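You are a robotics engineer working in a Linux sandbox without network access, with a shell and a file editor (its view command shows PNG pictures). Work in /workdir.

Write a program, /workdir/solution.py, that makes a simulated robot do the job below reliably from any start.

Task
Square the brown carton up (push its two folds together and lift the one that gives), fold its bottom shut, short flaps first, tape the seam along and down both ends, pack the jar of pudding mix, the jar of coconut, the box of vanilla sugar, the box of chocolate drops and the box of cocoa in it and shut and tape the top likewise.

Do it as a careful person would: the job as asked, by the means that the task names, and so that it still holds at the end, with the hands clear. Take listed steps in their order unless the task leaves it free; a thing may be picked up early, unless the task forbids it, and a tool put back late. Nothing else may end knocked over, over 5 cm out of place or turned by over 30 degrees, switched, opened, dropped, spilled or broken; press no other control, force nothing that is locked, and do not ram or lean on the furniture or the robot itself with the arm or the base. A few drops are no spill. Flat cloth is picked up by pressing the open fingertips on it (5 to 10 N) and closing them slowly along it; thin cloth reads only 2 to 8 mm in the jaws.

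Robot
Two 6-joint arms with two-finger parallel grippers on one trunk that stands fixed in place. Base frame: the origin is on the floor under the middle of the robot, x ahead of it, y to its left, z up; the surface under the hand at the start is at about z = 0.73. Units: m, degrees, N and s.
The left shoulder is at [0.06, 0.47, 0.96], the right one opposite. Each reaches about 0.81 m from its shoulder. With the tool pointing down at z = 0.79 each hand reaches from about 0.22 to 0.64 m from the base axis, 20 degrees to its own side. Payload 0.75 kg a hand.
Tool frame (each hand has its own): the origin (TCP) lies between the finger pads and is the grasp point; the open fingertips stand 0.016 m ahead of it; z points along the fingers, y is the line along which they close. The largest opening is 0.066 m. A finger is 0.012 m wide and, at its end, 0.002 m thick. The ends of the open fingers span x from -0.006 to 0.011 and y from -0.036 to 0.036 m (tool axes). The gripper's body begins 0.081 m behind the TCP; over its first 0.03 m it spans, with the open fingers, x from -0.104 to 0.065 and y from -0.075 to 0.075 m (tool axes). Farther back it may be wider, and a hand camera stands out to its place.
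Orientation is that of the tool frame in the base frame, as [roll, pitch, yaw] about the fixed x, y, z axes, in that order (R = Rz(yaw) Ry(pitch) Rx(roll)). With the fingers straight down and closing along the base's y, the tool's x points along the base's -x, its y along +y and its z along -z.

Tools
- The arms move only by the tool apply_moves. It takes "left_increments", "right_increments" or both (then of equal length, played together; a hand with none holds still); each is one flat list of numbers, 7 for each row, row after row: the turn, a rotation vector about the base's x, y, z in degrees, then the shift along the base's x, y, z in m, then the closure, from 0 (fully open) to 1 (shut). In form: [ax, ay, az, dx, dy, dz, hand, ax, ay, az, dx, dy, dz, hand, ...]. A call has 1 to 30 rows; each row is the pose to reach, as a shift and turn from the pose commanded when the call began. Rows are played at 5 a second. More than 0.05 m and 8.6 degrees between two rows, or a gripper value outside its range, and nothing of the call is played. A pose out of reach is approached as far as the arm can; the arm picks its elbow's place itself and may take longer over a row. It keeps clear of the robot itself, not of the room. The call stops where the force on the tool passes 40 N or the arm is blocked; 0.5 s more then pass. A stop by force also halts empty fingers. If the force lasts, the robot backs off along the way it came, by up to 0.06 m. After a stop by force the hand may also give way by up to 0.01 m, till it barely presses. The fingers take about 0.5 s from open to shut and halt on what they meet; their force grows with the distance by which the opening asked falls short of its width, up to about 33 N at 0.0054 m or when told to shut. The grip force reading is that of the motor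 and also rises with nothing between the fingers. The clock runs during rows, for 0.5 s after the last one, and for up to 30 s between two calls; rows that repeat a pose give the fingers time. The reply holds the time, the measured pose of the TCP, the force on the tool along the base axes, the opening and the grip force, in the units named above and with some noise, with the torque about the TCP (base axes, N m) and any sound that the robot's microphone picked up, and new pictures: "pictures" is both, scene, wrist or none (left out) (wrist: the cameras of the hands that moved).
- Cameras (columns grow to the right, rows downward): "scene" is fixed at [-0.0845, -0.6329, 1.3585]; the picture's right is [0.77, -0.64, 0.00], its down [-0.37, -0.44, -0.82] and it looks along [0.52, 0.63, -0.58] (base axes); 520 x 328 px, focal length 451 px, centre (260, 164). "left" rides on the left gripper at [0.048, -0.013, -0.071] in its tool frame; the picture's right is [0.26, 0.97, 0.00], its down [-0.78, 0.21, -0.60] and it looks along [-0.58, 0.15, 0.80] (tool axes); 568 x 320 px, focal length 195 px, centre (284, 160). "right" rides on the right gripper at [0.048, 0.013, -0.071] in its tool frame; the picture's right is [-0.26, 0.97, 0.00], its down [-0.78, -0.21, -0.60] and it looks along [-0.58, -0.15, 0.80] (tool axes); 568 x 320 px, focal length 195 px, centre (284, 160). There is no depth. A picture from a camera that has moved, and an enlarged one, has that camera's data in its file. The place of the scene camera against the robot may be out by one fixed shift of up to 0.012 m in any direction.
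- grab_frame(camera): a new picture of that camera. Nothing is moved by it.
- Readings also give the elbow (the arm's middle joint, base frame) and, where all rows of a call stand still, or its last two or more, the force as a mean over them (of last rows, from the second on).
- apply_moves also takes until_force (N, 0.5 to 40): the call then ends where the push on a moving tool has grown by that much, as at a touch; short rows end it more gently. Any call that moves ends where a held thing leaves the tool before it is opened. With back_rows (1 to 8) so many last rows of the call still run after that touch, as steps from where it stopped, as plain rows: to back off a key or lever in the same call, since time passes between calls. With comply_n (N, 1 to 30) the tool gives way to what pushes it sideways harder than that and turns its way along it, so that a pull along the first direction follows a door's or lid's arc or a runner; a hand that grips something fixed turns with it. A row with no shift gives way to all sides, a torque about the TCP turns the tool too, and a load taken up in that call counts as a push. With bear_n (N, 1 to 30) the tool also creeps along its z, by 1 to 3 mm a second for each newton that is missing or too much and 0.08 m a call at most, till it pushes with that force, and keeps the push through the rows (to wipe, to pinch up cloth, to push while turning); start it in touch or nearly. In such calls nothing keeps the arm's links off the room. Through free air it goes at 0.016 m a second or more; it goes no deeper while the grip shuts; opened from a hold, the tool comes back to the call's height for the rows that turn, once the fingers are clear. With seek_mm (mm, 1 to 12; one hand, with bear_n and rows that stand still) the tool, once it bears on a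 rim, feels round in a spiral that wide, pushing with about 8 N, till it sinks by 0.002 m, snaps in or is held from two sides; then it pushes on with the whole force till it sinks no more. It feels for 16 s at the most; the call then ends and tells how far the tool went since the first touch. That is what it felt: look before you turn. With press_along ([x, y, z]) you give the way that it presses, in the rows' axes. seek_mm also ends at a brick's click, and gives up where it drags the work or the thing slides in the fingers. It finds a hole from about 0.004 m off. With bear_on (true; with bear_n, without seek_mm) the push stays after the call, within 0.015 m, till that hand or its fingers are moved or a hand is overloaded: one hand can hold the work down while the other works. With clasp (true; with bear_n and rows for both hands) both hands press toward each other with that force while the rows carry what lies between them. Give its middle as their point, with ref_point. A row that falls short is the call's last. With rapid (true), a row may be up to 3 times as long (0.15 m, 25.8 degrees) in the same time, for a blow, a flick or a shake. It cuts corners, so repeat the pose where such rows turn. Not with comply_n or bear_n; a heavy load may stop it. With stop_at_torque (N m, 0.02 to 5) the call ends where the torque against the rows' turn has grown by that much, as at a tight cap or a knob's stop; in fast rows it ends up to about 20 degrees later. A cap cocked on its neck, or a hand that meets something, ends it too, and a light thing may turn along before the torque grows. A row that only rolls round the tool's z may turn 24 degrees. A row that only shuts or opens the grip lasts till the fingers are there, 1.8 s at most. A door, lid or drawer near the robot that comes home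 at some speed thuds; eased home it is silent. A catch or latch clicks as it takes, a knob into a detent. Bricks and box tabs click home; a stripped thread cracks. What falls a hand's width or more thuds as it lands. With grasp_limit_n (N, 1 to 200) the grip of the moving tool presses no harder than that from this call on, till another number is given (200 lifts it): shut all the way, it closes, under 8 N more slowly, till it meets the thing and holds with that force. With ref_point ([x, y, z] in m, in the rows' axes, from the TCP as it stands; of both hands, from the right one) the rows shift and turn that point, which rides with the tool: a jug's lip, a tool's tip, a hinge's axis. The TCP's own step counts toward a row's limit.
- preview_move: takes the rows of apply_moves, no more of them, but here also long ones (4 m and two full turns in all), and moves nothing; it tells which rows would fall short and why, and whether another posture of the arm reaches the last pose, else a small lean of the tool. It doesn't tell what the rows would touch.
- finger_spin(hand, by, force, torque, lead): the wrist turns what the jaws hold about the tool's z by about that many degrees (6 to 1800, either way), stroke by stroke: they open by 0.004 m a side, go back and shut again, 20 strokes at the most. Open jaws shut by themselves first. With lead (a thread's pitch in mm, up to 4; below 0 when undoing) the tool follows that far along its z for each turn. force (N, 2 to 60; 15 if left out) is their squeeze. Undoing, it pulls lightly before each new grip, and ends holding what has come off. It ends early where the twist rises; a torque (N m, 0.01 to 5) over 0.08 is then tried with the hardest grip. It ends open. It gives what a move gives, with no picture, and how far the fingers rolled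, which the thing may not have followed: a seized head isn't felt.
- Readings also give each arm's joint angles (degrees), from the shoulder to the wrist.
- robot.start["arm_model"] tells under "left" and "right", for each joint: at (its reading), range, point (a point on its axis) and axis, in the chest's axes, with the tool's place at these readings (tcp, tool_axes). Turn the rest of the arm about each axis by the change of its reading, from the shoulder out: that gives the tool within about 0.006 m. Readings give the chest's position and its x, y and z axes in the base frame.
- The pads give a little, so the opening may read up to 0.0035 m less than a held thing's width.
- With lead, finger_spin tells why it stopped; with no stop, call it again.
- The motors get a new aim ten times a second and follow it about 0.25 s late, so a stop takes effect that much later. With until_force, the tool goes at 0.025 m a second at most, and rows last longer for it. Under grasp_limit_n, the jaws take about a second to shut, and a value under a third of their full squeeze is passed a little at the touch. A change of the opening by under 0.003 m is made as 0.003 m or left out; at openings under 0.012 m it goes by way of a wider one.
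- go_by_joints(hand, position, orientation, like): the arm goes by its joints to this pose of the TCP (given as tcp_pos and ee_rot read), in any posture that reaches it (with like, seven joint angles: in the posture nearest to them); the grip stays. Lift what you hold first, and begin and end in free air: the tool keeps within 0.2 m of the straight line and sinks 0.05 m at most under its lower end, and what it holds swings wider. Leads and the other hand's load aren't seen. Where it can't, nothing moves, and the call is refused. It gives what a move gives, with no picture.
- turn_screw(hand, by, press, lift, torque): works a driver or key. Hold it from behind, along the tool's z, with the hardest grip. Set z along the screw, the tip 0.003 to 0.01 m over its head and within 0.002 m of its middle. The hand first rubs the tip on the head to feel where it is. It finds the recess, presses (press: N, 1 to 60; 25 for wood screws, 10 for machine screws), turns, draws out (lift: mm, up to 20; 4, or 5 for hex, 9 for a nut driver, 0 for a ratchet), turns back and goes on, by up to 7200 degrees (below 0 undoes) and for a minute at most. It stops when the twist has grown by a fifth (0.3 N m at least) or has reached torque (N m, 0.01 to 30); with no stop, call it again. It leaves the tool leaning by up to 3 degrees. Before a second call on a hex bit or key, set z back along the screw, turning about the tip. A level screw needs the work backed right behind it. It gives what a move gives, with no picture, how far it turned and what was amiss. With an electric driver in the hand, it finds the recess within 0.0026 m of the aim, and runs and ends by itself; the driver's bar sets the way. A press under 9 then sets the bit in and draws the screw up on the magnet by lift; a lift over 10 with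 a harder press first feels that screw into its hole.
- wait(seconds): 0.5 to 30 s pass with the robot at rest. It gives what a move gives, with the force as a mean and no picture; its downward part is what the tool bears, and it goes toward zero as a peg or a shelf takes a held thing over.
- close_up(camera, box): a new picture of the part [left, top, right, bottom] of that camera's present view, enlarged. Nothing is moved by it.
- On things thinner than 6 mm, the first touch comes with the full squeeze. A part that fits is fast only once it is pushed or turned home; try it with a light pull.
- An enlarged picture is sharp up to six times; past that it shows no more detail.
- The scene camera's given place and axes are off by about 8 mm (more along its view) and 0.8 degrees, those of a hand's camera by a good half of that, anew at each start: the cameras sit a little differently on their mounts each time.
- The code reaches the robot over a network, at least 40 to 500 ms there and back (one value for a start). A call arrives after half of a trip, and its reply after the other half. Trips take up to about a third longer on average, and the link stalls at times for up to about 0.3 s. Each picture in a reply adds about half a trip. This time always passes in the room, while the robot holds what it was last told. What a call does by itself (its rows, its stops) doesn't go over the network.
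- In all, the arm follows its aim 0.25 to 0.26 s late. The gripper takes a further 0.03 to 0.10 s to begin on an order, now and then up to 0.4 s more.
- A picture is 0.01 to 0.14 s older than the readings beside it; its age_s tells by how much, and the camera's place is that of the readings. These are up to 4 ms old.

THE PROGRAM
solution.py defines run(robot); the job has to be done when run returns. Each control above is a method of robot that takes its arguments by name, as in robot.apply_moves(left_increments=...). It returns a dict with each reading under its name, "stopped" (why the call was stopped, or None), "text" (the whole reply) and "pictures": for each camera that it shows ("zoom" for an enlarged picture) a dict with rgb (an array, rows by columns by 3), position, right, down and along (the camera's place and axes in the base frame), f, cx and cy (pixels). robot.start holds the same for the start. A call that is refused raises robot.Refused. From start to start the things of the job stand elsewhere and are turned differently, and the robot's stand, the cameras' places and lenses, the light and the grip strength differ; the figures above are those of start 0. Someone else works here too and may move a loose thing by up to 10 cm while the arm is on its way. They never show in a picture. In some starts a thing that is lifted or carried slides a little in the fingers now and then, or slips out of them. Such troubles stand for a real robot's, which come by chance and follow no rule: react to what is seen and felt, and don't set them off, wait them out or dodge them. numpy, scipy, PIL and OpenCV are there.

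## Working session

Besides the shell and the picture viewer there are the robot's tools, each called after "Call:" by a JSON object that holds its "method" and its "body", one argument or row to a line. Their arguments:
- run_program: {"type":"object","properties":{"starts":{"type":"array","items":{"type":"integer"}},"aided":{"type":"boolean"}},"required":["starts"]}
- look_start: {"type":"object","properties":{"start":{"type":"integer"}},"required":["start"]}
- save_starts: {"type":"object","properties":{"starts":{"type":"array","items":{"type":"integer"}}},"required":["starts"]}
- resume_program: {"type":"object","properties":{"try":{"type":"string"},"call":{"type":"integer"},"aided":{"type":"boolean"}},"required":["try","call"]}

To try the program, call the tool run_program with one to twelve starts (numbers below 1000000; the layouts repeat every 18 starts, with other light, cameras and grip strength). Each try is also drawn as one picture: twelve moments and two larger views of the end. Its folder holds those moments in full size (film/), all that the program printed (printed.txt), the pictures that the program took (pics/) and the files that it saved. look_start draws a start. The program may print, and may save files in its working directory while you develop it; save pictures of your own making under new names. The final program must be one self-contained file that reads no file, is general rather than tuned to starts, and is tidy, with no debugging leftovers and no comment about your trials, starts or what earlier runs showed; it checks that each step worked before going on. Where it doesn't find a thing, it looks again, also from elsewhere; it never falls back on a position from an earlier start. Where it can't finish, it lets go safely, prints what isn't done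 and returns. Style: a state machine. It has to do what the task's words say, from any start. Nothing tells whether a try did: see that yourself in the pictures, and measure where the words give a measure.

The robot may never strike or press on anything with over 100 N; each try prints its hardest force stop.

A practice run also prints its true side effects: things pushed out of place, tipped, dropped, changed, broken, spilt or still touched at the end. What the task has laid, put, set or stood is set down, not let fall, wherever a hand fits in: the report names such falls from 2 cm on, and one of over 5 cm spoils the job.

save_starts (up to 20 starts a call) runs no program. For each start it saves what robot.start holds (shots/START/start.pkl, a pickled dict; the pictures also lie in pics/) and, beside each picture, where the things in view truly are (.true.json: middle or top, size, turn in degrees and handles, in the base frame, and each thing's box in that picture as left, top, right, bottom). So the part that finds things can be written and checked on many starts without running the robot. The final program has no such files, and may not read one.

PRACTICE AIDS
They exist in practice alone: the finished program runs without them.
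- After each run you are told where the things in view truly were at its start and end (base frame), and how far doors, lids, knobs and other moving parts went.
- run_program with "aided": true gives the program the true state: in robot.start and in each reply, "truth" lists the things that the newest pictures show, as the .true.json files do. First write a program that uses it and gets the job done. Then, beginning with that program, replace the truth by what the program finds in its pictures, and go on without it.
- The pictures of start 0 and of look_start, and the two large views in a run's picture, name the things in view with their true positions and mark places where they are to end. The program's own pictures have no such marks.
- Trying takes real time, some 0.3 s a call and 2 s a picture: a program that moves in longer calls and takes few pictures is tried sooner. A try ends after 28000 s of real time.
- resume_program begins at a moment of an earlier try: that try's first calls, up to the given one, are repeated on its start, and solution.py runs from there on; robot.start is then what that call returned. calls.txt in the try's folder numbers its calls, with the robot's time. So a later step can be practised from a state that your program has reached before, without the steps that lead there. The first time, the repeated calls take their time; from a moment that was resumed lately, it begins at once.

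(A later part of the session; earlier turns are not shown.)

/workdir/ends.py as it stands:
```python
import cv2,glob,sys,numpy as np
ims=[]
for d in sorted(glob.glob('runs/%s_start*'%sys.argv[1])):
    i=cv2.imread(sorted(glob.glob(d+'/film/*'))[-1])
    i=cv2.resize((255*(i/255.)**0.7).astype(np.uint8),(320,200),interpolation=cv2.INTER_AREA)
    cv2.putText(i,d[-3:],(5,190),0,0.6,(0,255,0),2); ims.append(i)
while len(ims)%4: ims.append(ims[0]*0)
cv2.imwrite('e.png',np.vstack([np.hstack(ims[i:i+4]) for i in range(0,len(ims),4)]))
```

Call:
{"method": "run_program", "body": {
  "starts": [234,238,239,240,242,244,249,237,243,236]
}}

```text
start 234: the program ran to its end; ended at 973 s after 533 calls; force stops 0; side effects: none; picture: runs/109_start234/film.png
truly, at the start (base frame, m): brown carton middle [0.425, -0.115, 0.732], turned -90.0 degrees; jar of pudding mix middle [0.321, 0.073, 0.763], turned -173.0 degrees; brown carton inside top [0.38, -0.115, 0.808], turned -90.0 degrees; jar of coconut middle [0.484, 0.299, 0.763], turned 58.0 degrees; box of vanilla sugar middle [0.42, 0.051, 0.748], turned 165.0 degrees; box of chocolate drops middle [0.613, 0.134, 0.749], turned -14.0 degrees; box of cocoa middle [0.597, -0.011, 0.761], turned 145.0 degrees; brown carton left wall middle [0.425, -0.08, 0.738], turned to 2.0 degrees (shut 90.0, open 0.0); brown carton left bottom flap middle [0.34, -0.08, 0.738], turned to 0.0 degrees (shut 90.0, open 0.0); brown carton front bottom flap middle [0.336, -0.115, 0.732], turned to 0.0 degrees (shut 90.0, open 0.0); brown carton back wall middle [0.425, -0.265, 0.741], turned to 178.0 degrees (shut 90.0, open 0.0); brown carton left top flap middle [0.51, -0.08, 0.738], turned to 0.0 degrees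 (shut 90.0, open 0.0); brown carton front top flap middle [0.514, -0.115, 0.732], turned to 0.0 degrees (shut 90.0, open 0.0); brown carton back bottom flap middle [0.336, -0.265, 0.741], turned to 0.0 degrees (shut 90.0, open 0.0); brown carton back top flap middle [0.514, -0.265, 0.741], turned to 0.0 degrees (shut 90.0, open 0.0); carton leaflet middle [0.754, -0.19, 0.863], turned -90.0 degrees
truly, at the end (base frame, m): brown carton middle [0.376, -0.2, 0.782], turned 147.0 degrees; red tape gun middle [0.459, -0.534, 0.759], turned 9.0 degrees; brown carton front top flap middle [0.397, -0.168, 0.833], turned to 90.2 degrees (shut 90.0, open 0.0); brown carton left top flap middle [0.477, -0.175, 0.829], turned to 90.0 degrees (shut 90.0, open 0.0); brown carton left wall middle [0.51, -0.194, 0.782], turned to 87.7 degrees (shut 90.0, open 0.0); brown carton right top flap middle [0.354, -0.092, 0.829], turned to 90.0 degrees (shut 90.0, open 0.0); brown carton back top flap middle [0.434, -0.1, 0.833], turned to 90.3 degrees (shut 90.0, open 0.0); brown carton right wall middle [0.322, -0.073, 0.782], turned to 87.7 degrees (shut 90.0, open 0.0); brown carton back wall middle [0.455, -0.068, 0.782], turned to 92.3 degrees (shut 90.0, open 0.0)
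truly, parts that move: brown carton left wall turns from 90 (shut) to 0 (open) degrees: 2 at the start, 2 to 135 on the way, 87.7 at the end; brown carton left bottom flap turns from 90 (shut) to 0 (open) degrees: 0 at the start, -7.3 to 132.5 on the way, 89.7 at the end; brown carton front bottom flap turns from 90 (shut) to 0 (open) degrees: 0 at the start, -3.5 to 90.3 on the way, 90 at the end; brown carton back wall turns from 90 (shut) to 0 (open) degrees: 178 at the start, 45 to 178 on the way, 92.3 at the end; brown carton left top flap turns from 90 (shut) to 0 (open) degrees: 0 at the start, -5.2 to 110.1 on the way, 90 at the end; brown carton front top flap turns from 90 (shut) to 0 (open) degrees: 0 at the start, -73.9 to 90.3 on the way, 90.2 at the end; brown carton back bottom flap turns from 90 (shut) to 0 (open) degrees: 0 at the start, -7.7 to 90.6 on the way, 90 at the end; brown carton back top flap turns from 90 (shut) to 0 (open) degrees: 0 at the start, -77.4 to 90.6 on the way, 90.3 at the end
The carton is packed, shut and taped.

start 238: the program ran to its end; ended at 996 s after 523 calls; force stops 0; side effects: none; picture: runs/109_start238/film.png
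truly, at the start (base frame, m): brown carton middle [0.397, -0.267, 0.732], turned -94.0 degrees; jar of pudding mix middle [0.28, 0.176, 0.763], turned 153.0 degrees; brown carton inside top [0.352, -0.264, 0.808], turned -94.0 degrees; jar of coconut middle [0.367, 0.196, 0.763], turned 3.0 degrees; box of vanilla sugar middle [0.393, 0.018, 0.748], turned -107.0 degrees; box of chocolate drops middle [0.465, 0.025, 0.749], turned 101.0 degrees; box of cocoa middle [0.558, 0.048, 0.761], turned 88.0 degrees; brown carton left bottom flap middle [0.314, -0.226, 0.738], turned to 0.0 degrees (shut 90.0, open 0.0); brown carton left wall middle [0.399, -0.232, 0.738], turned to 2.0 degrees (shut 90.0, open 0.0); brown carton front bottom flap middle [0.308, -0.261, 0.732], turned to 0.0 degrees (shut 90.0, open 0.0); brown carton left top flap middle [0.484, -0.237, 0.738], turned to 0.0 degrees (shut 90.0, open 0.0); brown carton front top flap middle [0.485, -0.272, 0.732], turned to 0.0 degrees (shut 90.0, open 0.0); brown carton back bottom flap middle [0.298, -0.41, 0.741], turned to 0.0 degrees (shut 90.0, open 0.0); brown carton back wall middle [0.387, -0.416, 0.741], turned to 178.0 degrees (shut 90.0, open 0.0); brown carton back top flap middle [0.475, -0.422, 0.741], turned to 0.0 degrees (shut 90.0, open 0.0); carton leaflet middle [0.704, -0.29, 0.863], turned -90.0 degrees
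truly, at the end (base frame, m): brown carton middle [0.377, -0.195, 0.782], turned 148.0 degrees; red tape gun middle [0.411, -0.631, 0.759], turned 10.0 degrees; brown carton front top flap middle [0.397, -0.163, 0.833], turned to 90.2 degrees (shut 90.0, open 0.0); brown carton left top flap middle [0.477, -0.168, 0.829], turned to 90.0 degrees (shut 90.0, open 0.0); brown carton left wall middle [0.51, -0.187, 0.782], turned to 87.9 degrees (shut 90.0, open 0.0); brown carton right top flap middle [0.353, -0.089, 0.829], turned to 90.0 degrees (shut 90.0, open 0.0); brown carton back top flap middle [0.433, -0.094, 0.833], turned to 90.3 degrees (shut 90.0, open 0.0); carton leaflet middle [0.704, -0.29, 0.863], turned -90.0 degrees; brown carton right wall middle [0.32, -0.07, 0.782], turned to 87.9 degrees (shut 90.0, open 0.0); brown carton back wall middle [0.453, -0.061, 0.782], turned to 92.1 degrees (shut 90.0, open 0.0)
truly, parts that move: brown carton left bottom flap turns from 90 (shut) to 0 (open) degrees: 0 at the start, -6.1 to 132.2 on the way, 89.7 at the end; brown carton left wall turns from 90 (shut) to 0 (open) degrees: 2 at the start, 2 to 135 on the way, 87.9 at the end; brown carton front bottom flap turns from 90 (shut) to 0 (open) degrees: 0 at the start, -3.6 to 90.3 on the way, 90 at the end; brown carton left top flap turns from 90 (shut) to 0 (open) degrees: 0 at the start, -4.8 to 110.8 on the way, 90 at the end; brown carton front top flap turns from 90 (shut) to 0 (open) degrees: 0 at the start, -77 to 90.3 on the way, 90.2 at the end; brown carton back bottom flap turns from 90 (shut) to 0 (open) degrees: 0 at the start, -8.9 to 90.6 on the way, 90 at the end; brown carton back wall turns from 90 (shut) to 0 (open) degrees: 178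 at the start, 45 to 178 on the way, 92.1 at the end; brown carton back top flap turns from 90 (shut) to 0 (open) degrees: 0 at the start, -73.5 to 90.6 on the way, 90.3 at the end
The carton is packed, shut and taped.

start 239: the program ran to its end; ended at 963 s after 526 calls; force stops 0; side effects: none; picture: runs/109_start239/film.png
truly, at the start (base frame, m): brown carton middle [0.363, -0.14, 0.732], turned -86.0 degrees; jar of pudding mix middle [0.359, 0.111, 0.763], turned -153.0 degrees; brown carton inside top [0.319, -0.143, 0.808], turned -86.0 degrees; jar of coconut middle [0.374, 0.202, 0.763], turned 153.0 degrees; box of vanilla sugar middle [0.48, 0.06, 0.748], turned -127.0 degrees; box of chocolate drops middle [0.502, 0.17, 0.749], turned -12.0 degrees; box of cocoa middle [0.506, 0.253, 0.761], turned -93.0 degrees; brown carton left wall middle [0.361, -0.105, 0.738], turned to 2.0 degrees (shut 90.0, open 0.0); brown carton left bottom flap middle [0.276, -0.11, 0.738], turned to 0.0 degrees (shut 90.0, open 0.0); brown carton front bottom flap middle [0.274, -0.146, 0.732], turned to 0.0 degrees (shut 90.0, open 0.0); brown carton left top flap middle [0.446, -0.099, 0.738], turned to 0.0 degrees (shut 90.0, open 0.0); brown carton front top flap middle [0.452, -0.134, 0.732], turned to 0.0 degrees (shut 90.0, open 0.0); brown carton back wall middle [0.373, -0.29, 0.741], turned to 178.0 degrees (shut 90.0, open 0.0); brown carton back bottom flap middle [0.284, -0.295, 0.741], turned to 0.0 degrees (shut 90.0, open 0.0); brown carton back top flap middle [0.461, -0.284, 0.741], turned to 0.0 degrees (shut 90.0, open 0.0); carton leaflet middle [0.712, -0.16, 0.863], turned -98.0 degrees
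truly, at the end (base frame, m): brown carton middle [0.368, -0.207, 0.782], turned 147.0 degrees; red tape gun middle [0.466, -0.519, 0.759], turned 7.0 degrees; brown carton front top flap middle [0.388, -0.175, 0.833], turned to 90.2 degrees (shut 90.0, open 0.0); brown carton left top flap middle [0.468, -0.182, 0.829], turned to 90.0 degrees (shut 90.0, open 0.0); brown carton left wall middle [0.501, -0.202, 0.782], turned to 87.6 degrees (shut 90.0, open 0.0); brown carton right top flap middle [0.346, -0.1, 0.829], turned to 90.0 degrees (shut 90.0, open 0.0); brown carton back top flap middle [0.426, -0.107, 0.833], turned to 90.3 degrees (shut 90.0, open 0.0); brown carton right wall middle [0.313, -0.08, 0.782], turned to 87.6 degrees (shut 90.0, open 0.0); brown carton back wall middle [0.446, -0.075, 0.782], turned to 92.4 degrees (shut 90.0, open 0.0)
truly, parts that move: brown carton left wall turns from 90 (shut) to 0 (open) degrees: 2 at the start, 2 to 135 on the way, 87.6 at the end; brown carton left bottom flap turns from 90 (shut) to 0 (open) degrees: 0 at the start, -8.6 to 132.2 on the way, 89.7 at the end; brown carton front bottom flap turns from 90 (shut) to 0 (open) degrees: 0 at the start, -4.5 to 90.3 on the way, 90 at the end; brown carton left top flap turns from 90 (shut) to 0 (open) degrees: 0 at the start, -5.2 to 110.6 on the way, 90 at the end; brown carton front top flap turns from 90 (shut) to 0 (open) degrees: 0 at the start, -75.5 to 90.3 on the way, 90.2 at the end; brown carton back wall turns from 90 (shut) to 0 (open) degrees: 178 at the start, 45 to 178 on the way, 92.4 at the end; brown carton back bottom flap turns from 90 (shut) to 0 (open) degrees: 0 at the start, -8.5 to 90.6 on the way, 90 at the end; brown carton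 back top flap turns from 90 (shut) to 0 (open) degrees: 0 at the start, -74.3 to 90.5 on the way, 90.3 at the end
clear: the jar of pudding mix is not in the fingers
The carton is packed, shut and taped.

start 240: the program ran to its end; ended at 981 s after 522 calls; force stops 0; side effects: none; picture: runs/109_start240/film.png
truly, at the start (base frame, m): brown carton middle [0.478, -0.082, 0.732], turned -80.0 degrees; jar of pudding mix middle [0.309, 0.116, 0.763], turned 13.0 degrees; brown carton inside top [0.434, -0.089, 0.808], turned -80.0 degrees; jar of coconut middle [0.399, 0.283, 0.763], turned 140.0 degrees; box of vanilla sugar middle [0.414, 0.16, 0.748], turned -124.0 degrees; box of chocolate drops middle [0.633, 0.155, 0.749], turned 112.0 degrees; box of cocoa middle [0.583, 0.255, 0.761], turned 130.0 degrees; brown carton left bottom flap middle [0.388, -0.062, 0.738], turned to 0.0 degrees (shut 90.0, open 0.0); brown carton front bottom flap middle [0.391, -0.097, 0.732], turned to 0.0 degrees (shut 90.0, open 0.0); brown carton left wall middle [0.472, -0.047, 0.738], turned to 2.0 degrees (shut 90.0, open 0.0); brown carton back bottom flap middle [0.416, -0.245, 0.741], turned to 0.0 degrees (shut 90.0, open 0.0); brown carton left top flap middle [0.556, -0.033, 0.738], turned to 0.0 degrees (shut 90.0, open 0.0); brown carton back wall middle [0.503, -0.23, 0.741], turned to 178.0 degrees (shut 90.0, open 0.0); brown carton front top flap middle [0.566, -0.067, 0.732], turned to 0.0 degrees (shut 90.0, open 0.0)
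truly, at the end (base frame, m): brown carton middle [0.37, -0.199, 0.782], turned 149.0 degrees; red tape gun middle [0.441, -0.495, 0.759], turned 25.0 degrees; brown carton front top flap middle [0.389, -0.166, 0.833], turned to 90.2 degrees (shut 90.0, open 0.0); brown carton left top flap middle [0.469, -0.17, 0.829], turned to 90.0 degrees (shut 90.0, open 0.0); brown carton left wall middle [0.502, -0.188, 0.782], turned to 87.6 degrees (shut 90.0, open 0.0); brown carton right top flap middle [0.344, -0.092, 0.829], turned to 90.0 degrees (shut 90.0, open 0.0); brown carton back top flap middle [0.424, -0.096, 0.833], turned to 90.3 degrees (shut 90.0, open 0.0); brown carton right wall middle [0.31, -0.074, 0.782], turned to 87.6 degrees (shut 90.0, open 0.0); brown carton back wall middle [0.443, -0.064, 0.782], turned to 92.4 degrees (shut 90.0, open 0.0)
truly, parts that move: brown carton left bottom flap turns from 90 (shut) to 0 (open) degrees: 0 at the start, -8.6 to 132.2 on the way, 89.7 at the end; brown carton front bottom flap turns from 90 (shut) to 0 (open) degrees: 0 at the start, -3.9 to 90.3 on the way, 90 at the end; brown carton left wall turns from 90 (shut) to 0 (open) degrees: 2 at the start, 2 to 135 on the way, 87.6 at the end; brown carton back bottom flap turns from 90 (shut) to 0 (open) degrees: 0 at the start, -9 to 90.5 on the way, 90 at the end; brown carton left top flap turns from 90 (shut) to 0 (open) degrees: 0 at the start, -5.2 to 110.5 on the way, 90 at the end; brown carton back wall turns from 90 (shut) to 0 (open) degrees: 178 at the start, 45 to 178 on the way, 92.4 at the end; brown carton front top flap turns from 90 (shut) to 0 (open) degrees: 0 at the start, -75.5 to 90.3 on the way, 90.2 at the end; brown carton back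 top flap turns from 90 (shut) to 0 (open) degrees: 0 at the start, -75.1 to 90.6 on the way, 90.3 at the end
The carton is packed, shut and taped.

start 242: the program ran to its end; ended at 1117 s after 575 calls; force stops 0; side effects: none; picture: runs/109_start242/film.png
truly, at the start (base frame, m): brown carton middle [0.388, -0.12, 0.732], turned -94.0 degrees; jar of pudding mix middle [0.469, 0.168, 0.763], turned -107.0 degrees; brown carton inside top [0.343, -0.117, 0.808], turned -94.0 degrees; jar of coconut middle [0.322, 0.05, 0.763], turned 66.0 degrees; box of vanilla sugar middle [0.427, 0.044, 0.748], turned -156.0 degrees; box of chocolate drops middle [0.319, 0.199, 0.749], turned -146.0 degrees; box of cocoa middle [0.552, 0.012, 0.761], turned 34.0 degrees; brown carton left bottom flap middle [0.306, -0.079, 0.738], turned to 0.0 degrees (shut 90.0, open 0.0); brown carton front bottom flap middle [0.299, -0.114, 0.732], turned to 0.0 degrees (shut 90.0, open 0.0); brown carton left wall middle [0.39, -0.085, 0.738], turned to 2.0 degrees (shut 90.0, open 0.0); brown carton back bottom flap middle [0.289, -0.263, 0.741], turned to 0.0 degrees (shut 90.0, open 0.0); brown carton back wall middle [0.377, -0.27, 0.741], turned to 178.0 degrees (shut 90.0, open 0.0); brown carton left top flap middle [0.475, -0.091, 0.738], turned to 0.0 degrees (shut 90.0, open 0.0); brown carton front top flap middle [0.477, -0.127, 0.732], turned to 0.0 degrees (shut 90.0, open 0.0); brown carton back top flap middle [0.466, -0.276, 0.741], turned to 0.0 degrees (shut 90.0, open 0.0)
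truly, at the end (base frame, m): brown carton middle [0.366, -0.196, 0.782], turned 148.0 degrees; red tape gun middle [0.446, -0.548, 0.759], turned -25.0 degrees; brown carton front top flap middle [0.386, -0.163, 0.833], turned to 90.2 degrees (shut 90.0, open 0.0); brown carton left wall middle [0.5, -0.188, 0.782], turned to 88.3 degrees (shut 90.0, open 0.0); brown carton right top flap middle [0.342, -0.09, 0.829], turned to 90.0 degrees (shut 90.0, open 0.0); brown carton back top flap middle [0.423, -0.095, 0.833], turned to 90.3 degrees (shut 90.0, open 0.0); brown carton right wall middle [0.309, -0.07, 0.782], turned to 88.3 degrees (shut 90.0, open 0.0); brown carton back wall middle [0.443, -0.063, 0.782], turned to 91.7 degrees (shut 90.0, open 0.0)
truly, parts that move: brown carton left bottom flap turns from 90 (shut) to 0 (open) degrees: 0 at the start, -7.7 to 132.4 on the way, 89.7 at the end; brown carton front bottom flap turns from 90 (shut) to 0 (open) degrees: 0 at the start, -4.3 to 90.3 on the way, 90 at the end; brown carton left wall turns from 90 (shut) to 0 (open) degrees: 2 at the start, 2 to 135 on the way, 88.3 at the end; brown carton back bottom flap turns from 90 (shut) to 0 (open) degrees: 0 at the start, -8.9 to 90.7 on the way, 90 at the end; brown carton back wall turns from 90 (shut) to 0 (open) degrees: 178 at the start, 45 to 178 on the way, 91.7 at the end; brown carton left top flap turns from 90 (shut) to 0 (open) degrees: 0 at the start, -5.2 to 110.4 on the way, 90 at the end; brown carton front top flap turns from 90 (shut) to 0 (open) degrees: 0 at the start, -76.5 to 90.3 on the way, 90.2 at the end; brown carton back top flap turns from 90 (shut) to 0 (open) degrees: 0 at the start, -76.9 to 90.7 on the way, 90.3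 at the end
clear: stopped in row 5 (left hand): the held thing left the tool; the commanded pose is now the measured one
clear: stopped in row 1 (left hand): the held thing left the tool; the commanded pose is now the measured one
The carton is packed, shut and taped.

start 244: the program ran to its end; ended at 1059 s after 552 calls; force stops 0; side effects: none; picture: runs/109_start244/film.png
truly, at the start (base frame, m): brown carton middle [0.32, -0.133, 0.732], turned -74.0 degrees; jar of pudding mix middle [0.298, 0.097, 0.763], turned -29.0 degrees; brown carton inside top [0.277, -0.145, 0.808], turned -74.0 degrees; jar of coconut middle [0.477, 0.241, 0.763], turned 162.0 degrees; box of vanilla sugar middle [0.518, 0.142, 0.748], turned 174.0 degrees; box of chocolate drops middle [0.368, 0.21, 0.749], turned 81.0 degrees; box of cocoa middle [0.458, 0.059, 0.761], turned 12.0 degrees; brown carton left wall middle [0.31, -0.1, 0.738], turned to 2.0 degrees (shut 90.0, open 0.0); brown carton left bottom flap middle [0.228, -0.122, 0.738], turned to 0.0 degrees (shut 90.0, open 0.0); brown carton front bottom flap middle [0.234, -0.157, 0.732], turned to 0.0 degrees (shut 90.0, open 0.0); brown carton left top flap middle [0.392, -0.077, 0.738], turned to 0.0 degrees (shut 90.0, open 0.0); brown carton front top flap middle [0.405, -0.11, 0.732], turned to 0.0 degrees (shut 90.0, open 0.0); brown carton back wall middle [0.36, -0.278, 0.741], turned to 178.0 degrees (shut 90.0, open 0.0); brown carton back bottom flap middle [0.274, -0.302, 0.741], turned to 0.0 degrees (shut 90.0, open 0.0); brown carton back top flap middle [0.445, -0.254, 0.741], turned to 0.0 degrees (shut 90.0, open 0.0); red tape gun middle [0.426, -0.463, 0.759],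 turned 10.0 degrees
truly, at the end (base frame, m): brown carton middle [0.365, -0.202, 0.782], turned 147.0 degrees; red tape gun middle [0.433, -0.458, 0.759], turned 14.0 degrees; brown carton front top flap middle [0.386, -0.17, 0.833], turned to 90.2 degrees (shut 90.0, open 0.0); brown carton left top flap middle [0.466, -0.178, 0.829], turned to 90.0 degrees (shut 90.0, open 0.0); brown carton left wall middle [0.499, -0.198, 0.782], turned to 88.3 degrees (shut 90.0, open 0.0); brown carton right top flap middle [0.344, -0.095, 0.829], turned to 90.0 degrees (shut 90.0, open 0.0); brown carton back top flap middle [0.425, -0.103, 0.833], turned to 90.3 degrees (shut 90.0, open 0.0); brown carton right wall middle [0.312, -0.075, 0.782], turned to 88.3 degrees (shut 90.0, open 0.0); brown carton back wall middle [0.446, -0.071, 0.782], turned to 91.7 degrees (shut 90.0, open 0.0)
truly, parts that move: brown carton left wall turns from 90 (shut) to 0 (open) degrees: 2 at the start, 2 to 135 on the way, 88.3 at the end; brown carton left bottom flap turns from 90 (shut) to 0 (open) degrees: 0 at the start, -6.7 to 131.9 on the way, 89.7 at the end; brown carton front bottom flap turns from 90 (shut) to 0 (open) degrees: 0 at the start, -2.7 to 90.3 on the way, 90 at the end; brown carton left top flap turns from 90 (shut) to 0 (open) degrees: 0 at the start, -3.6 to 110.4 on the way, 90 at the end; brown carton front top flap turns from 90 (shut) to 0 (open) degrees: 0 at the start, -78.3 to 90.3 on the way, 90.2 at the end; brown carton back wall turns from 90 (shut) to 0 (open) degrees: 178 at the start, 45 to 178 on the way, 91.7 at the end; brown carton back bottom flap turns from 90 (shut) to 0 (open) degrees: 0 at the start, -7.7 to 90.6 on the way, 90 at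 the end; brown carton back top flap turns from 90 (shut) to 0 (open) degrees: 0 at the start, -78.6 to 90.5 on the way, 90.3 at the end
fetch_gun: stopped in row 7 (right hand): the held thing left the tool; the commanded pose is now the measured one
The carton is packed, shut and taped.

start 249: the program ran to its end; ended at 1169 s after 527 calls; force stops 0; side effects: none; picture: runs/109_start249/film.png
truly, at the start (base frame, m): brown carton middle [0.41, -0.166, 0.732], turned -85.0 degrees; jar of pudding mix middle [0.342, 0.039, 0.763], turned -177.0 degrees; brown carton inside top [0.366, -0.17, 0.808], turned -85.0 degrees; jar of coconut middle [0.458, 0.146, 0.763], turned 45.0 degrees; box of vanilla sugar middle [0.339, 0.197, 0.748], turned 158.0 degrees; box of chocolate drops middle [0.631, 0.171, 0.749], turned 46.0 degrees; box of cocoa middle [0.504, 0.269, 0.761], turned -164.0 degrees; brown carton left wall middle [0.407, -0.131, 0.738], turned to 2.0 degrees (shut 90.0, open 0.0); brown carton left bottom flap middle [0.322, -0.139, 0.738], turned to 0.0 degrees (shut 90.0, open 0.0); brown carton front bottom flap middle [0.322, -0.174, 0.732], turned to 0.0 degrees (shut 90.0, open 0.0); brown carton left top flap middle [0.491, -0.123, 0.738], turned to 0.0 degrees (shut 90.0, open 0.0); brown carton front top flap middle [0.499, -0.158, 0.732], turned to 0.0 degrees (shut 90.0, open 0.0); brown carton back wall middle [0.423, -0.315, 0.741], turned to 178.0 degrees (shut 90.0, open 0.0); brown carton back bottom flap middle [0.335, -0.323, 0.741], turned to 0.0 degrees (shut 90.0, open 0.0); brown carton back top flap middle [0.512, -0.307, 0.741], turned to 0.0 degrees (shut 90.0, open 0.0); carton leaflet middle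 [0.797, -0.151, 0.863], turned -103.0 degrees
truly, at the end (base frame, m): brown carton middle [0.367, -0.199, 0.782], turned 148.0 degrees; brown carton front top flap middle [0.387, -0.167, 0.833], turned to 90.2 degrees (shut 90.0, open 0.0); brown carton left top flap middle [0.467, -0.173, 0.829], turned to 90.0 degrees (shut 90.0, open 0.0); red tape gun middle [0.54, -0.572, 0.759], turned 1.0 degrees; brown carton left wall middle [0.5, -0.193, 0.782], turned to 87.7 degrees (shut 90.0, open 0.0); brown carton right top flap middle [0.344, -0.092, 0.829], turned to 90.0 degrees (shut 90.0, open 0.0); brown carton back top flap middle [0.424, -0.099, 0.833], turned to 90.3 degrees (shut 90.0, open 0.0); brown carton right wall middle [0.311, -0.073, 0.782], turned to 87.7 degrees (shut 90.0, open 0.0); brown carton back wall middle [0.444, -0.066, 0.782], turned to 92.3 degrees (shut 90.0, open 0.0)
truly, parts that move: brown carton left wall turns from 90 (shut) to 0 (open) degrees: 2 at the start, 2 to 135 on the way, 87.7 at the end; brown carton left bottom flap turns from 90 (shut) to 0 (open) degrees: 0 at the start, -8.3 to 132.1 on the way, 89.7 at the end; brown carton front bottom flap turns from 90 (shut) to 0 (open) degrees: 0 at the start, -3.3 to 90.5 on the way, 90 at the end; brown carton left top flap turns from 90 (shut) to 0 (open) degrees: 0 at the start, -5.2 to 110.2 on the way, 90 at the end; brown carton front top flap turns from 90 (shut) to 0 (open) degrees: 0 at the start, -74.8 to 90.3 on the way, 90.2 at the end; brown carton back wall turns from 90 (shut) to 0 (open) degrees: 178 at the start, 45 to 178 on the way, 92.3 at the end; brown carton back bottom flap turns from 90 (shut) to 0 (open) degrees: 0 at the start, -9.1 to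 90.5 on the way, 90 at the end; brown carton back top flap turns from 90 (shut) to 0 (open) degrees: 0 at the start, -77.7 to 90.6 on the way, 90.3 at the end
The carton is packed, shut and taped.

start 237: the program ran to its end; ended at 1159 s after 546 calls; force stops 0; side effects: none; picture: runs/109_start237/film.png
truly, at the start (base frame, m): brown carton middle [0.294, -0.153, 0.732], turned -88.0 degrees; jar of pudding mix middle [0.489, 0.02, 0.763], turned -91.0 degrees; brown carton inside top [0.25, -0.155, 0.808], turned -88.0 degrees; jar of coconut middle [0.369, 0.117, 0.763], turned -114.0 degrees; box of vanilla sugar middle [0.352, 0.02, 0.748], turned -91.0 degrees; box of chocolate drops middle [0.548, 0.14, 0.749], turned 109.0 degrees; box of cocoa middle [0.339, 0.208, 0.761], turned -154.0 degrees; brown carton back top flap middle [0.389, -0.299, 0.741], turned to 0.0 degrees (shut 90.0, open 0.0); brown carton back wall middle [0.3, -0.303, 0.741], turned to 178.0 degrees (shut 90.0, open 0.0); brown carton left top flap middle [0.378, -0.114, 0.738], turned to 0.0 degrees (shut 90.0, open 0.0); brown carton left wall middle [0.293, -0.118, 0.738], turned to 2.0 degrees (shut 90.0, open 0.0); brown carton front top flap middle [0.383, -0.149, 0.732], turned to 0.0 degrees (shut 90.0, open 0.0); brown carton back bottom flap middle [0.212, -0.306, 0.741], turned to 0.0 degrees (shut 90.0, open 0.0); brown carton left bottom flap middle [0.208, -0.121, 0.738], turned to 0.0 degrees (shut 90.0, open 0.0); brown carton front bottom flap middle [0.205, -0.157, 0.732], turned to 0.0 degrees (shut 90.0, open 0.0); carton leaflet middle [0.637, -0.24, 0.863], turned -91.0 degrees
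truly, at the end (base frame, m): brown carton middle [0.365, -0.193, 0.782], turned 149.0 degrees; red tape gun middle [0.476, -0.579, 0.759], turned -8.0 degrees; brown carton front top flap middle [0.385, -0.161, 0.833], turned to 90.2 degrees (shut 90.0, open 0.0); brown carton left top flap middle [0.465, -0.165, 0.829], turned to 90.0 degrees (shut 90.0, open 0.0); brown carton left wall middle [0.498, -0.183, 0.782], turned to 87.8 degrees (shut 90.0, open 0.0); brown carton right top flap middle [0.339, -0.087, 0.829], turned to 90.0 degrees (shut 90.0, open 0.0); brown carton back top flap middle [0.419, -0.091, 0.833], turned to 90.3 degrees (shut 90.0, open 0.0); carton leaflet middle [0.642, -0.24, 0.863], turned -92.0 degrees; brown carton right wall middle [0.306, -0.069, 0.782], turned to 87.8 degrees (shut 90.0, open 0.0); brown carton back wall middle [0.439, -0.059, 0.782], turned to 92.2 degrees (shut 90.0, open 0.0)
truly, parts that move: brown carton back top flap turns from 90 (shut) to 0 (open) degrees: 0 at the start, -74.8 to 90.4 on the way, 90.3 at the end; brown carton back wall turns from 90 (shut) to 0 (open) degrees: 178 at the start, 45 to 178 on the way, 92.2 at the end; brown carton left top flap turns from 90 (shut) to 0 (open) degrees: 0 at the start, -5.1 to 110.3 on the way, 90 at the end; brown carton left wall turns from 90 (shut) to 0 (open) degrees: 2 at the start, 2 to 135 on the way, 87.8 at the end; brown carton front top flap turns from 90 (shut) to 0 (open) degrees: 0 at the start, -75.2 to 90.3 on the way, 90.2 at the end; brown carton back bottom flap turns from 90 (shut) to 0 (open) degrees: 0 at the start, -9.2 to 90.7 on the way, 90 at the end; brown carton left bottom flap turns from 90 (shut) to 0 (open) degrees: 0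 at the start, -7.2 to 132.7 on the way, 89.7 at the end; brown carton front bottom flap turns from 90 (shut) to 0 (open) degrees: 0 at the start, -2.7 to 90.3 on the way, 90 at the end
The carton is packed, shut and taped.

start 243: the program ran to its end; ended at 1094 s after 537 calls; force stops 0; side effects: none; picture: runs/109_start243/film.png
truly, at the start (base frame, m): jar of pudding mix middle [0.441, 0.078, 0.763], turned 50.0 degrees; brown carton inside top [0.444, -0.107, 0.808], turned -103.0 degrees; jar of coconut middle [0.34, 0.119, 0.763], turned -102.0 degrees; box of vanilla sugar middle [0.616, 0.265, 0.748], turned -158.0 degrees; box of chocolate drops middle [0.614, 0.135, 0.749], turned -172.0 degrees; box of cocoa middle [0.508, 0.234, 0.761], turned 6.0 degrees; brown carton front bottom flap middle [0.401, -0.096, 0.732], turned to 0.0 degrees (shut 90.0, open 0.0); brown carton back bottom flap middle [0.366, -0.242, 0.741], turned to 0.0 degrees (shut 90.0, open 0.0); brown carton left bottom flap middle [0.413, -0.063, 0.738], turned to 0.0 degrees (shut 90.0, open 0.0); brown carton back wall middle [0.453, -0.263, 0.741], turned to 178.0 degrees (shut 90.0, open 0.0); brown carton left wall middle [0.496, -0.083, 0.738], turned to 2.0 degrees (shut 90.0, open 0.0); brown carton left top flap middle [0.578, -0.103, 0.738], turned to 0.0 degrees (shut 90.0, open 0.0); brown carton front top flap middle [0.574, -0.138, 0.732], turned to 0.0 degrees (shut 90.0, open 0.0); brown carton back top flap middle [0.539, -0.283, 0.741], turned to 0.0 degrees (shut 90.0, open 0.0)
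truly, at the end (base frame, m): brown carton middle [0.378, -0.199, 0.782], turned 148.0 degrees; red tape gun middle [0.454, -0.503, 0.759], turned 14.0 degrees; brown carton front top flap middle [0.398, -0.166, 0.833], turned to 90.2 degrees (shut 90.0, open 0.0); brown carton left top flap middle [0.477, -0.172, 0.829], turned to 90.0 degrees (shut 90.0, open 0.0); brown carton left wall middle [0.511, -0.19, 0.782], turned to 87.6 degrees (shut 90.0, open 0.0); brown carton right top flap middle [0.353, -0.092, 0.829], turned to 90.0 degrees (shut 90.0, open 0.0); brown carton back top flap middle [0.433, -0.097, 0.833], turned to 90.3 degrees (shut 90.0, open 0.0); brown carton right wall middle [0.32, -0.073, 0.782], turned to 87.6 degrees (shut 90.0, open 0.0); brown carton back wall middle [0.453, -0.065, 0.782], turned to 92.4 degrees (shut 90.0, open 0.0)
truly, parts that move: brown carton front bottom flap turns from 90 (shut) to 0 (open) degrees: 0 at the start, -5 to 90.3 on the way, 90 at the end; brown carton back bottom flap turns from 90 (shut) to 0 (open) degrees: 0 at the start, -8.2 to 90.6 on the way, 90 at the end; brown carton left bottom flap turns from 90 (shut) to 0 (open) degrees: 0 at the start, -6.9 to 131.9 on the way, 89.7 at the end; brown carton back wall turns from 90 (shut) to 0 (open) degrees: 178 at the start, 45 to 178 on the way, 92.4 at the end; brown carton left wall turns from 90 (shut) to 0 (open) degrees: 2 at the start, 2 to 135 on the way, 87.6 at the end; brown carton left top flap turns from 90 (shut) to 0 (open) degrees: 0 at the start, -5.2 to 110 on the way, 90 at the end; brown carton front top flap turns from 90 (shut) to 0 (open) degrees: 0 at the start, -76.3 to 90.3 on the way, 90.2 at the end; brown carton back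 top flap turns from 90 (shut) to 0 (open) degrees: 0 at the start, -76.7 to 90.6 on the way, 90.3 at the end
The carton is packed, shut and taped.

start 236: the program ran to its end; ended at 1011 s after 553 calls; force stops 1, the hardest at 40 N; side effects: none; picture: runs/109_start236/film.png
truly, at the start (base frame, m): jar of pudding mix middle [0.364, 0.154, 0.763], turned 10.0 degrees; brown carton inside top [0.43, -0.065, 0.808], turned -90.0 degrees; jar of coconut middle [0.508, 0.354, 0.763], turned 98.0 degrees; box of vanilla sugar middle [0.673, 0.207, 0.748], turned -110.0 degrees; box of chocolate drops middle [0.559, 0.189, 0.749], turned 48.0 degrees; box of cocoa middle [0.37, 0.32, 0.761], turned -13.0 degrees; brown carton left bottom flap middle [0.39, -0.03, 0.738], turned to 0.0 degrees (shut 90.0, open 0.0); brown carton front bottom flap middle [0.386, -0.065, 0.732], turned to 0.0 degrees (shut 90.0, open 0.0); brown carton back bottom flap middle [0.386, -0.215, 0.741], turned to 0.0 degrees (shut 90.0, open 0.0); brown carton left wall middle [0.475, -0.03, 0.738], turned to 2.0 degrees (shut 90.0, open 0.0); brown carton back wall middle [0.475, -0.215, 0.741], turned to 178.0 degrees (shut 90.0, open 0.0); brown carton left top flap middle [0.56, -0.03, 0.738], turned to 0.0 degrees (shut 90.0, open 0.0); brown carton front top flap middle [0.564, -0.065, 0.732], turned to 0.0 degrees (shut 90.0, open 0.0)
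truly, at the end (base frame, m): brown carton middle [0.383, -0.199, 0.782], turned 147.0 degrees; red tape gun middle [0.517, -0.483, 0.759], turned 9.0 degrees; brown carton front top flap middle [0.404, -0.167, 0.833], turned to 90.2 degrees (shut 90.0, open 0.0); brown carton left top flap middle [0.483, -0.174, 0.829], turned to 90.0 degrees (shut 90.0, open 0.0); brown carton left wall middle [0.516, -0.194, 0.782], turned to 87.6 degrees (shut 90.0, open 0.0); brown carton right top flap middle [0.361, -0.091, 0.829], turned to 90.0 degrees (shut 90.0, open 0.0); brown carton back top flap middle [0.441, -0.099, 0.833], turned to 90.3 degrees (shut 90.0, open 0.0); brown carton right wall middle [0.329, -0.072, 0.782], turned to 87.6 degrees (shut 90.0, open 0.0); brown carton back wall middle [0.462, -0.067, 0.782], turned to 92.4 degrees (shut 90.0, open 0.0)
truly, parts that move: brown carton left bottom flap turns from 90 (shut) to 0 (open) degrees: 0 at the start, -9.3 to 132 on the way, 89.7 at the end; brown carton front bottom flap turns from 90 (shut) to 0 (open) degrees: 0 at the start, -4.8 to 90.3 on the way, 90 at the end; brown carton back bottom flap turns from 90 (shut) to 0 (open) degrees: 0 at the start, -9.1 to 90.6 on the way, 90 at the end; brown carton left wall turns from 90 (shut) to 0 (open) degrees: 2 at the start, 2 to 135 on the way, 87.6 at the end; brown carton back wall turns from 90 (shut) to 0 (open) degrees: 178 at the start, 45 to 178 on the way, 92.4 at the end; brown carton left top flap turns from 90 (shut) to 0 (open) degrees: 0 at the start, -5.2 to 110.5 on the way, 90 at the end; brown carton front top flap turns from 90 (shut) to 0 (open) degrees: 0 at the start, -75.6 to 90.3 on the way, 90.2 at the end; brown carton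 back top flap turns from 90 (shut) to 0 (open) degrees: 0 at the start, -77.6 to 90.6 on the way, 90.3 at the end
pry: stopped in row 26 (left hand): the force on the tool passed its limit at 40 N (the readings are from after the stop); the commanded pose is now the measured one
The carton is packed, shut and taped.
```

```bash
cd /workdir; cmp solution.py final_109.py && echo same; python ends.py 109; wc -l solution.py; ls -la e.png
```

```text
same
2249 solution.py
-rw-r--r-- 1 agent agent 809084 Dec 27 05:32 e.png
```

View /workdir/e.png

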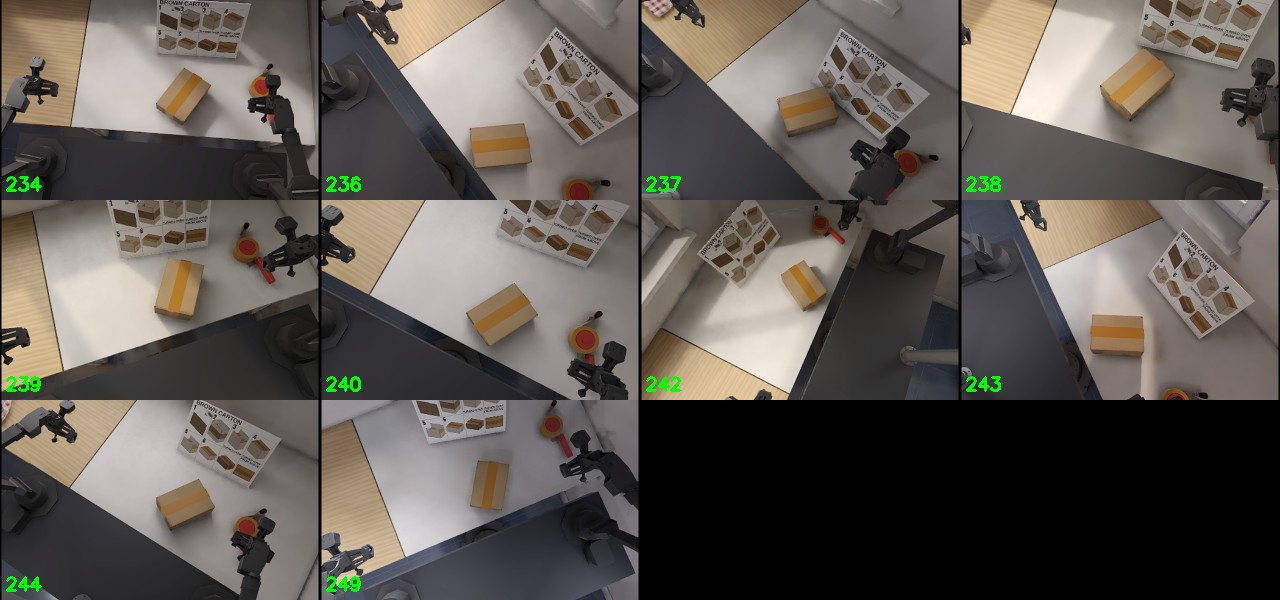

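```bash
cd /workdir; grep -nE "open\(|np\.load|pickle|imwrite|\.save\(|truth|start [0-9]|run [0-9]|trial|debug|DEBUG|TODO" solution.py | head -20; ls runs/109; for d in runs/109/*/; do echo "== $d"; tail -n 3 $d/printed.txt; done
```

```text
== runs/109/*/ls: cannot access 'runs/109': No such file or directory
tail: cannot open 'runs/109/*//printed.txt' for reading: No such file or directory
```

```bash
cd /workdir; ls runs | tail -n 12; for d in runs/109*/; do echo "== $d"; tail -n 2 $d/printed.txt; done; python -m py_compile solution.py && echo compiles
```

```text
107_start233
108_start216
109_start234
109_start236
109_start237
109_start238
109_start239
109_start240
109_start242
109_start243
109_start244
109_start249
== runs/109_start234/
The carton is packed, shut and taped.
== runs/109_start236/
pry: stopped in row 26 (left hand): the force on the tool passed its limit at 40 N (the readings are from after the stop); the commanded pose is now the measured one
The carton is packed, shut and taped.
== runs/109_start237/
The carton is packed, shut and taped.
== runs/109_start238/
The carton is packed, shut and taped.
== runs/109_start239/
clear: the jar of pudding mix is not in the fingers
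The carton is packed, shut and taped.
== runs/109_start240/
The carton is packed, shut and taped.
== runs/109_start242/
clear: stopped in row 1 (left hand): the held thing left the tool; the commanded pose is now the measured one
The carton is packed, shut and taped.
== runs/109_start243/
The carton is packed, shut and taped.
== runs/109_start244/
fetch_gun: stopped in row 7 (right hand): the held thing left the tool; the commanded pose is now the measured one
The carton is packed, shut and taped.
== runs/109_start249/
The carton is packed, shut and taped.
compiles
```

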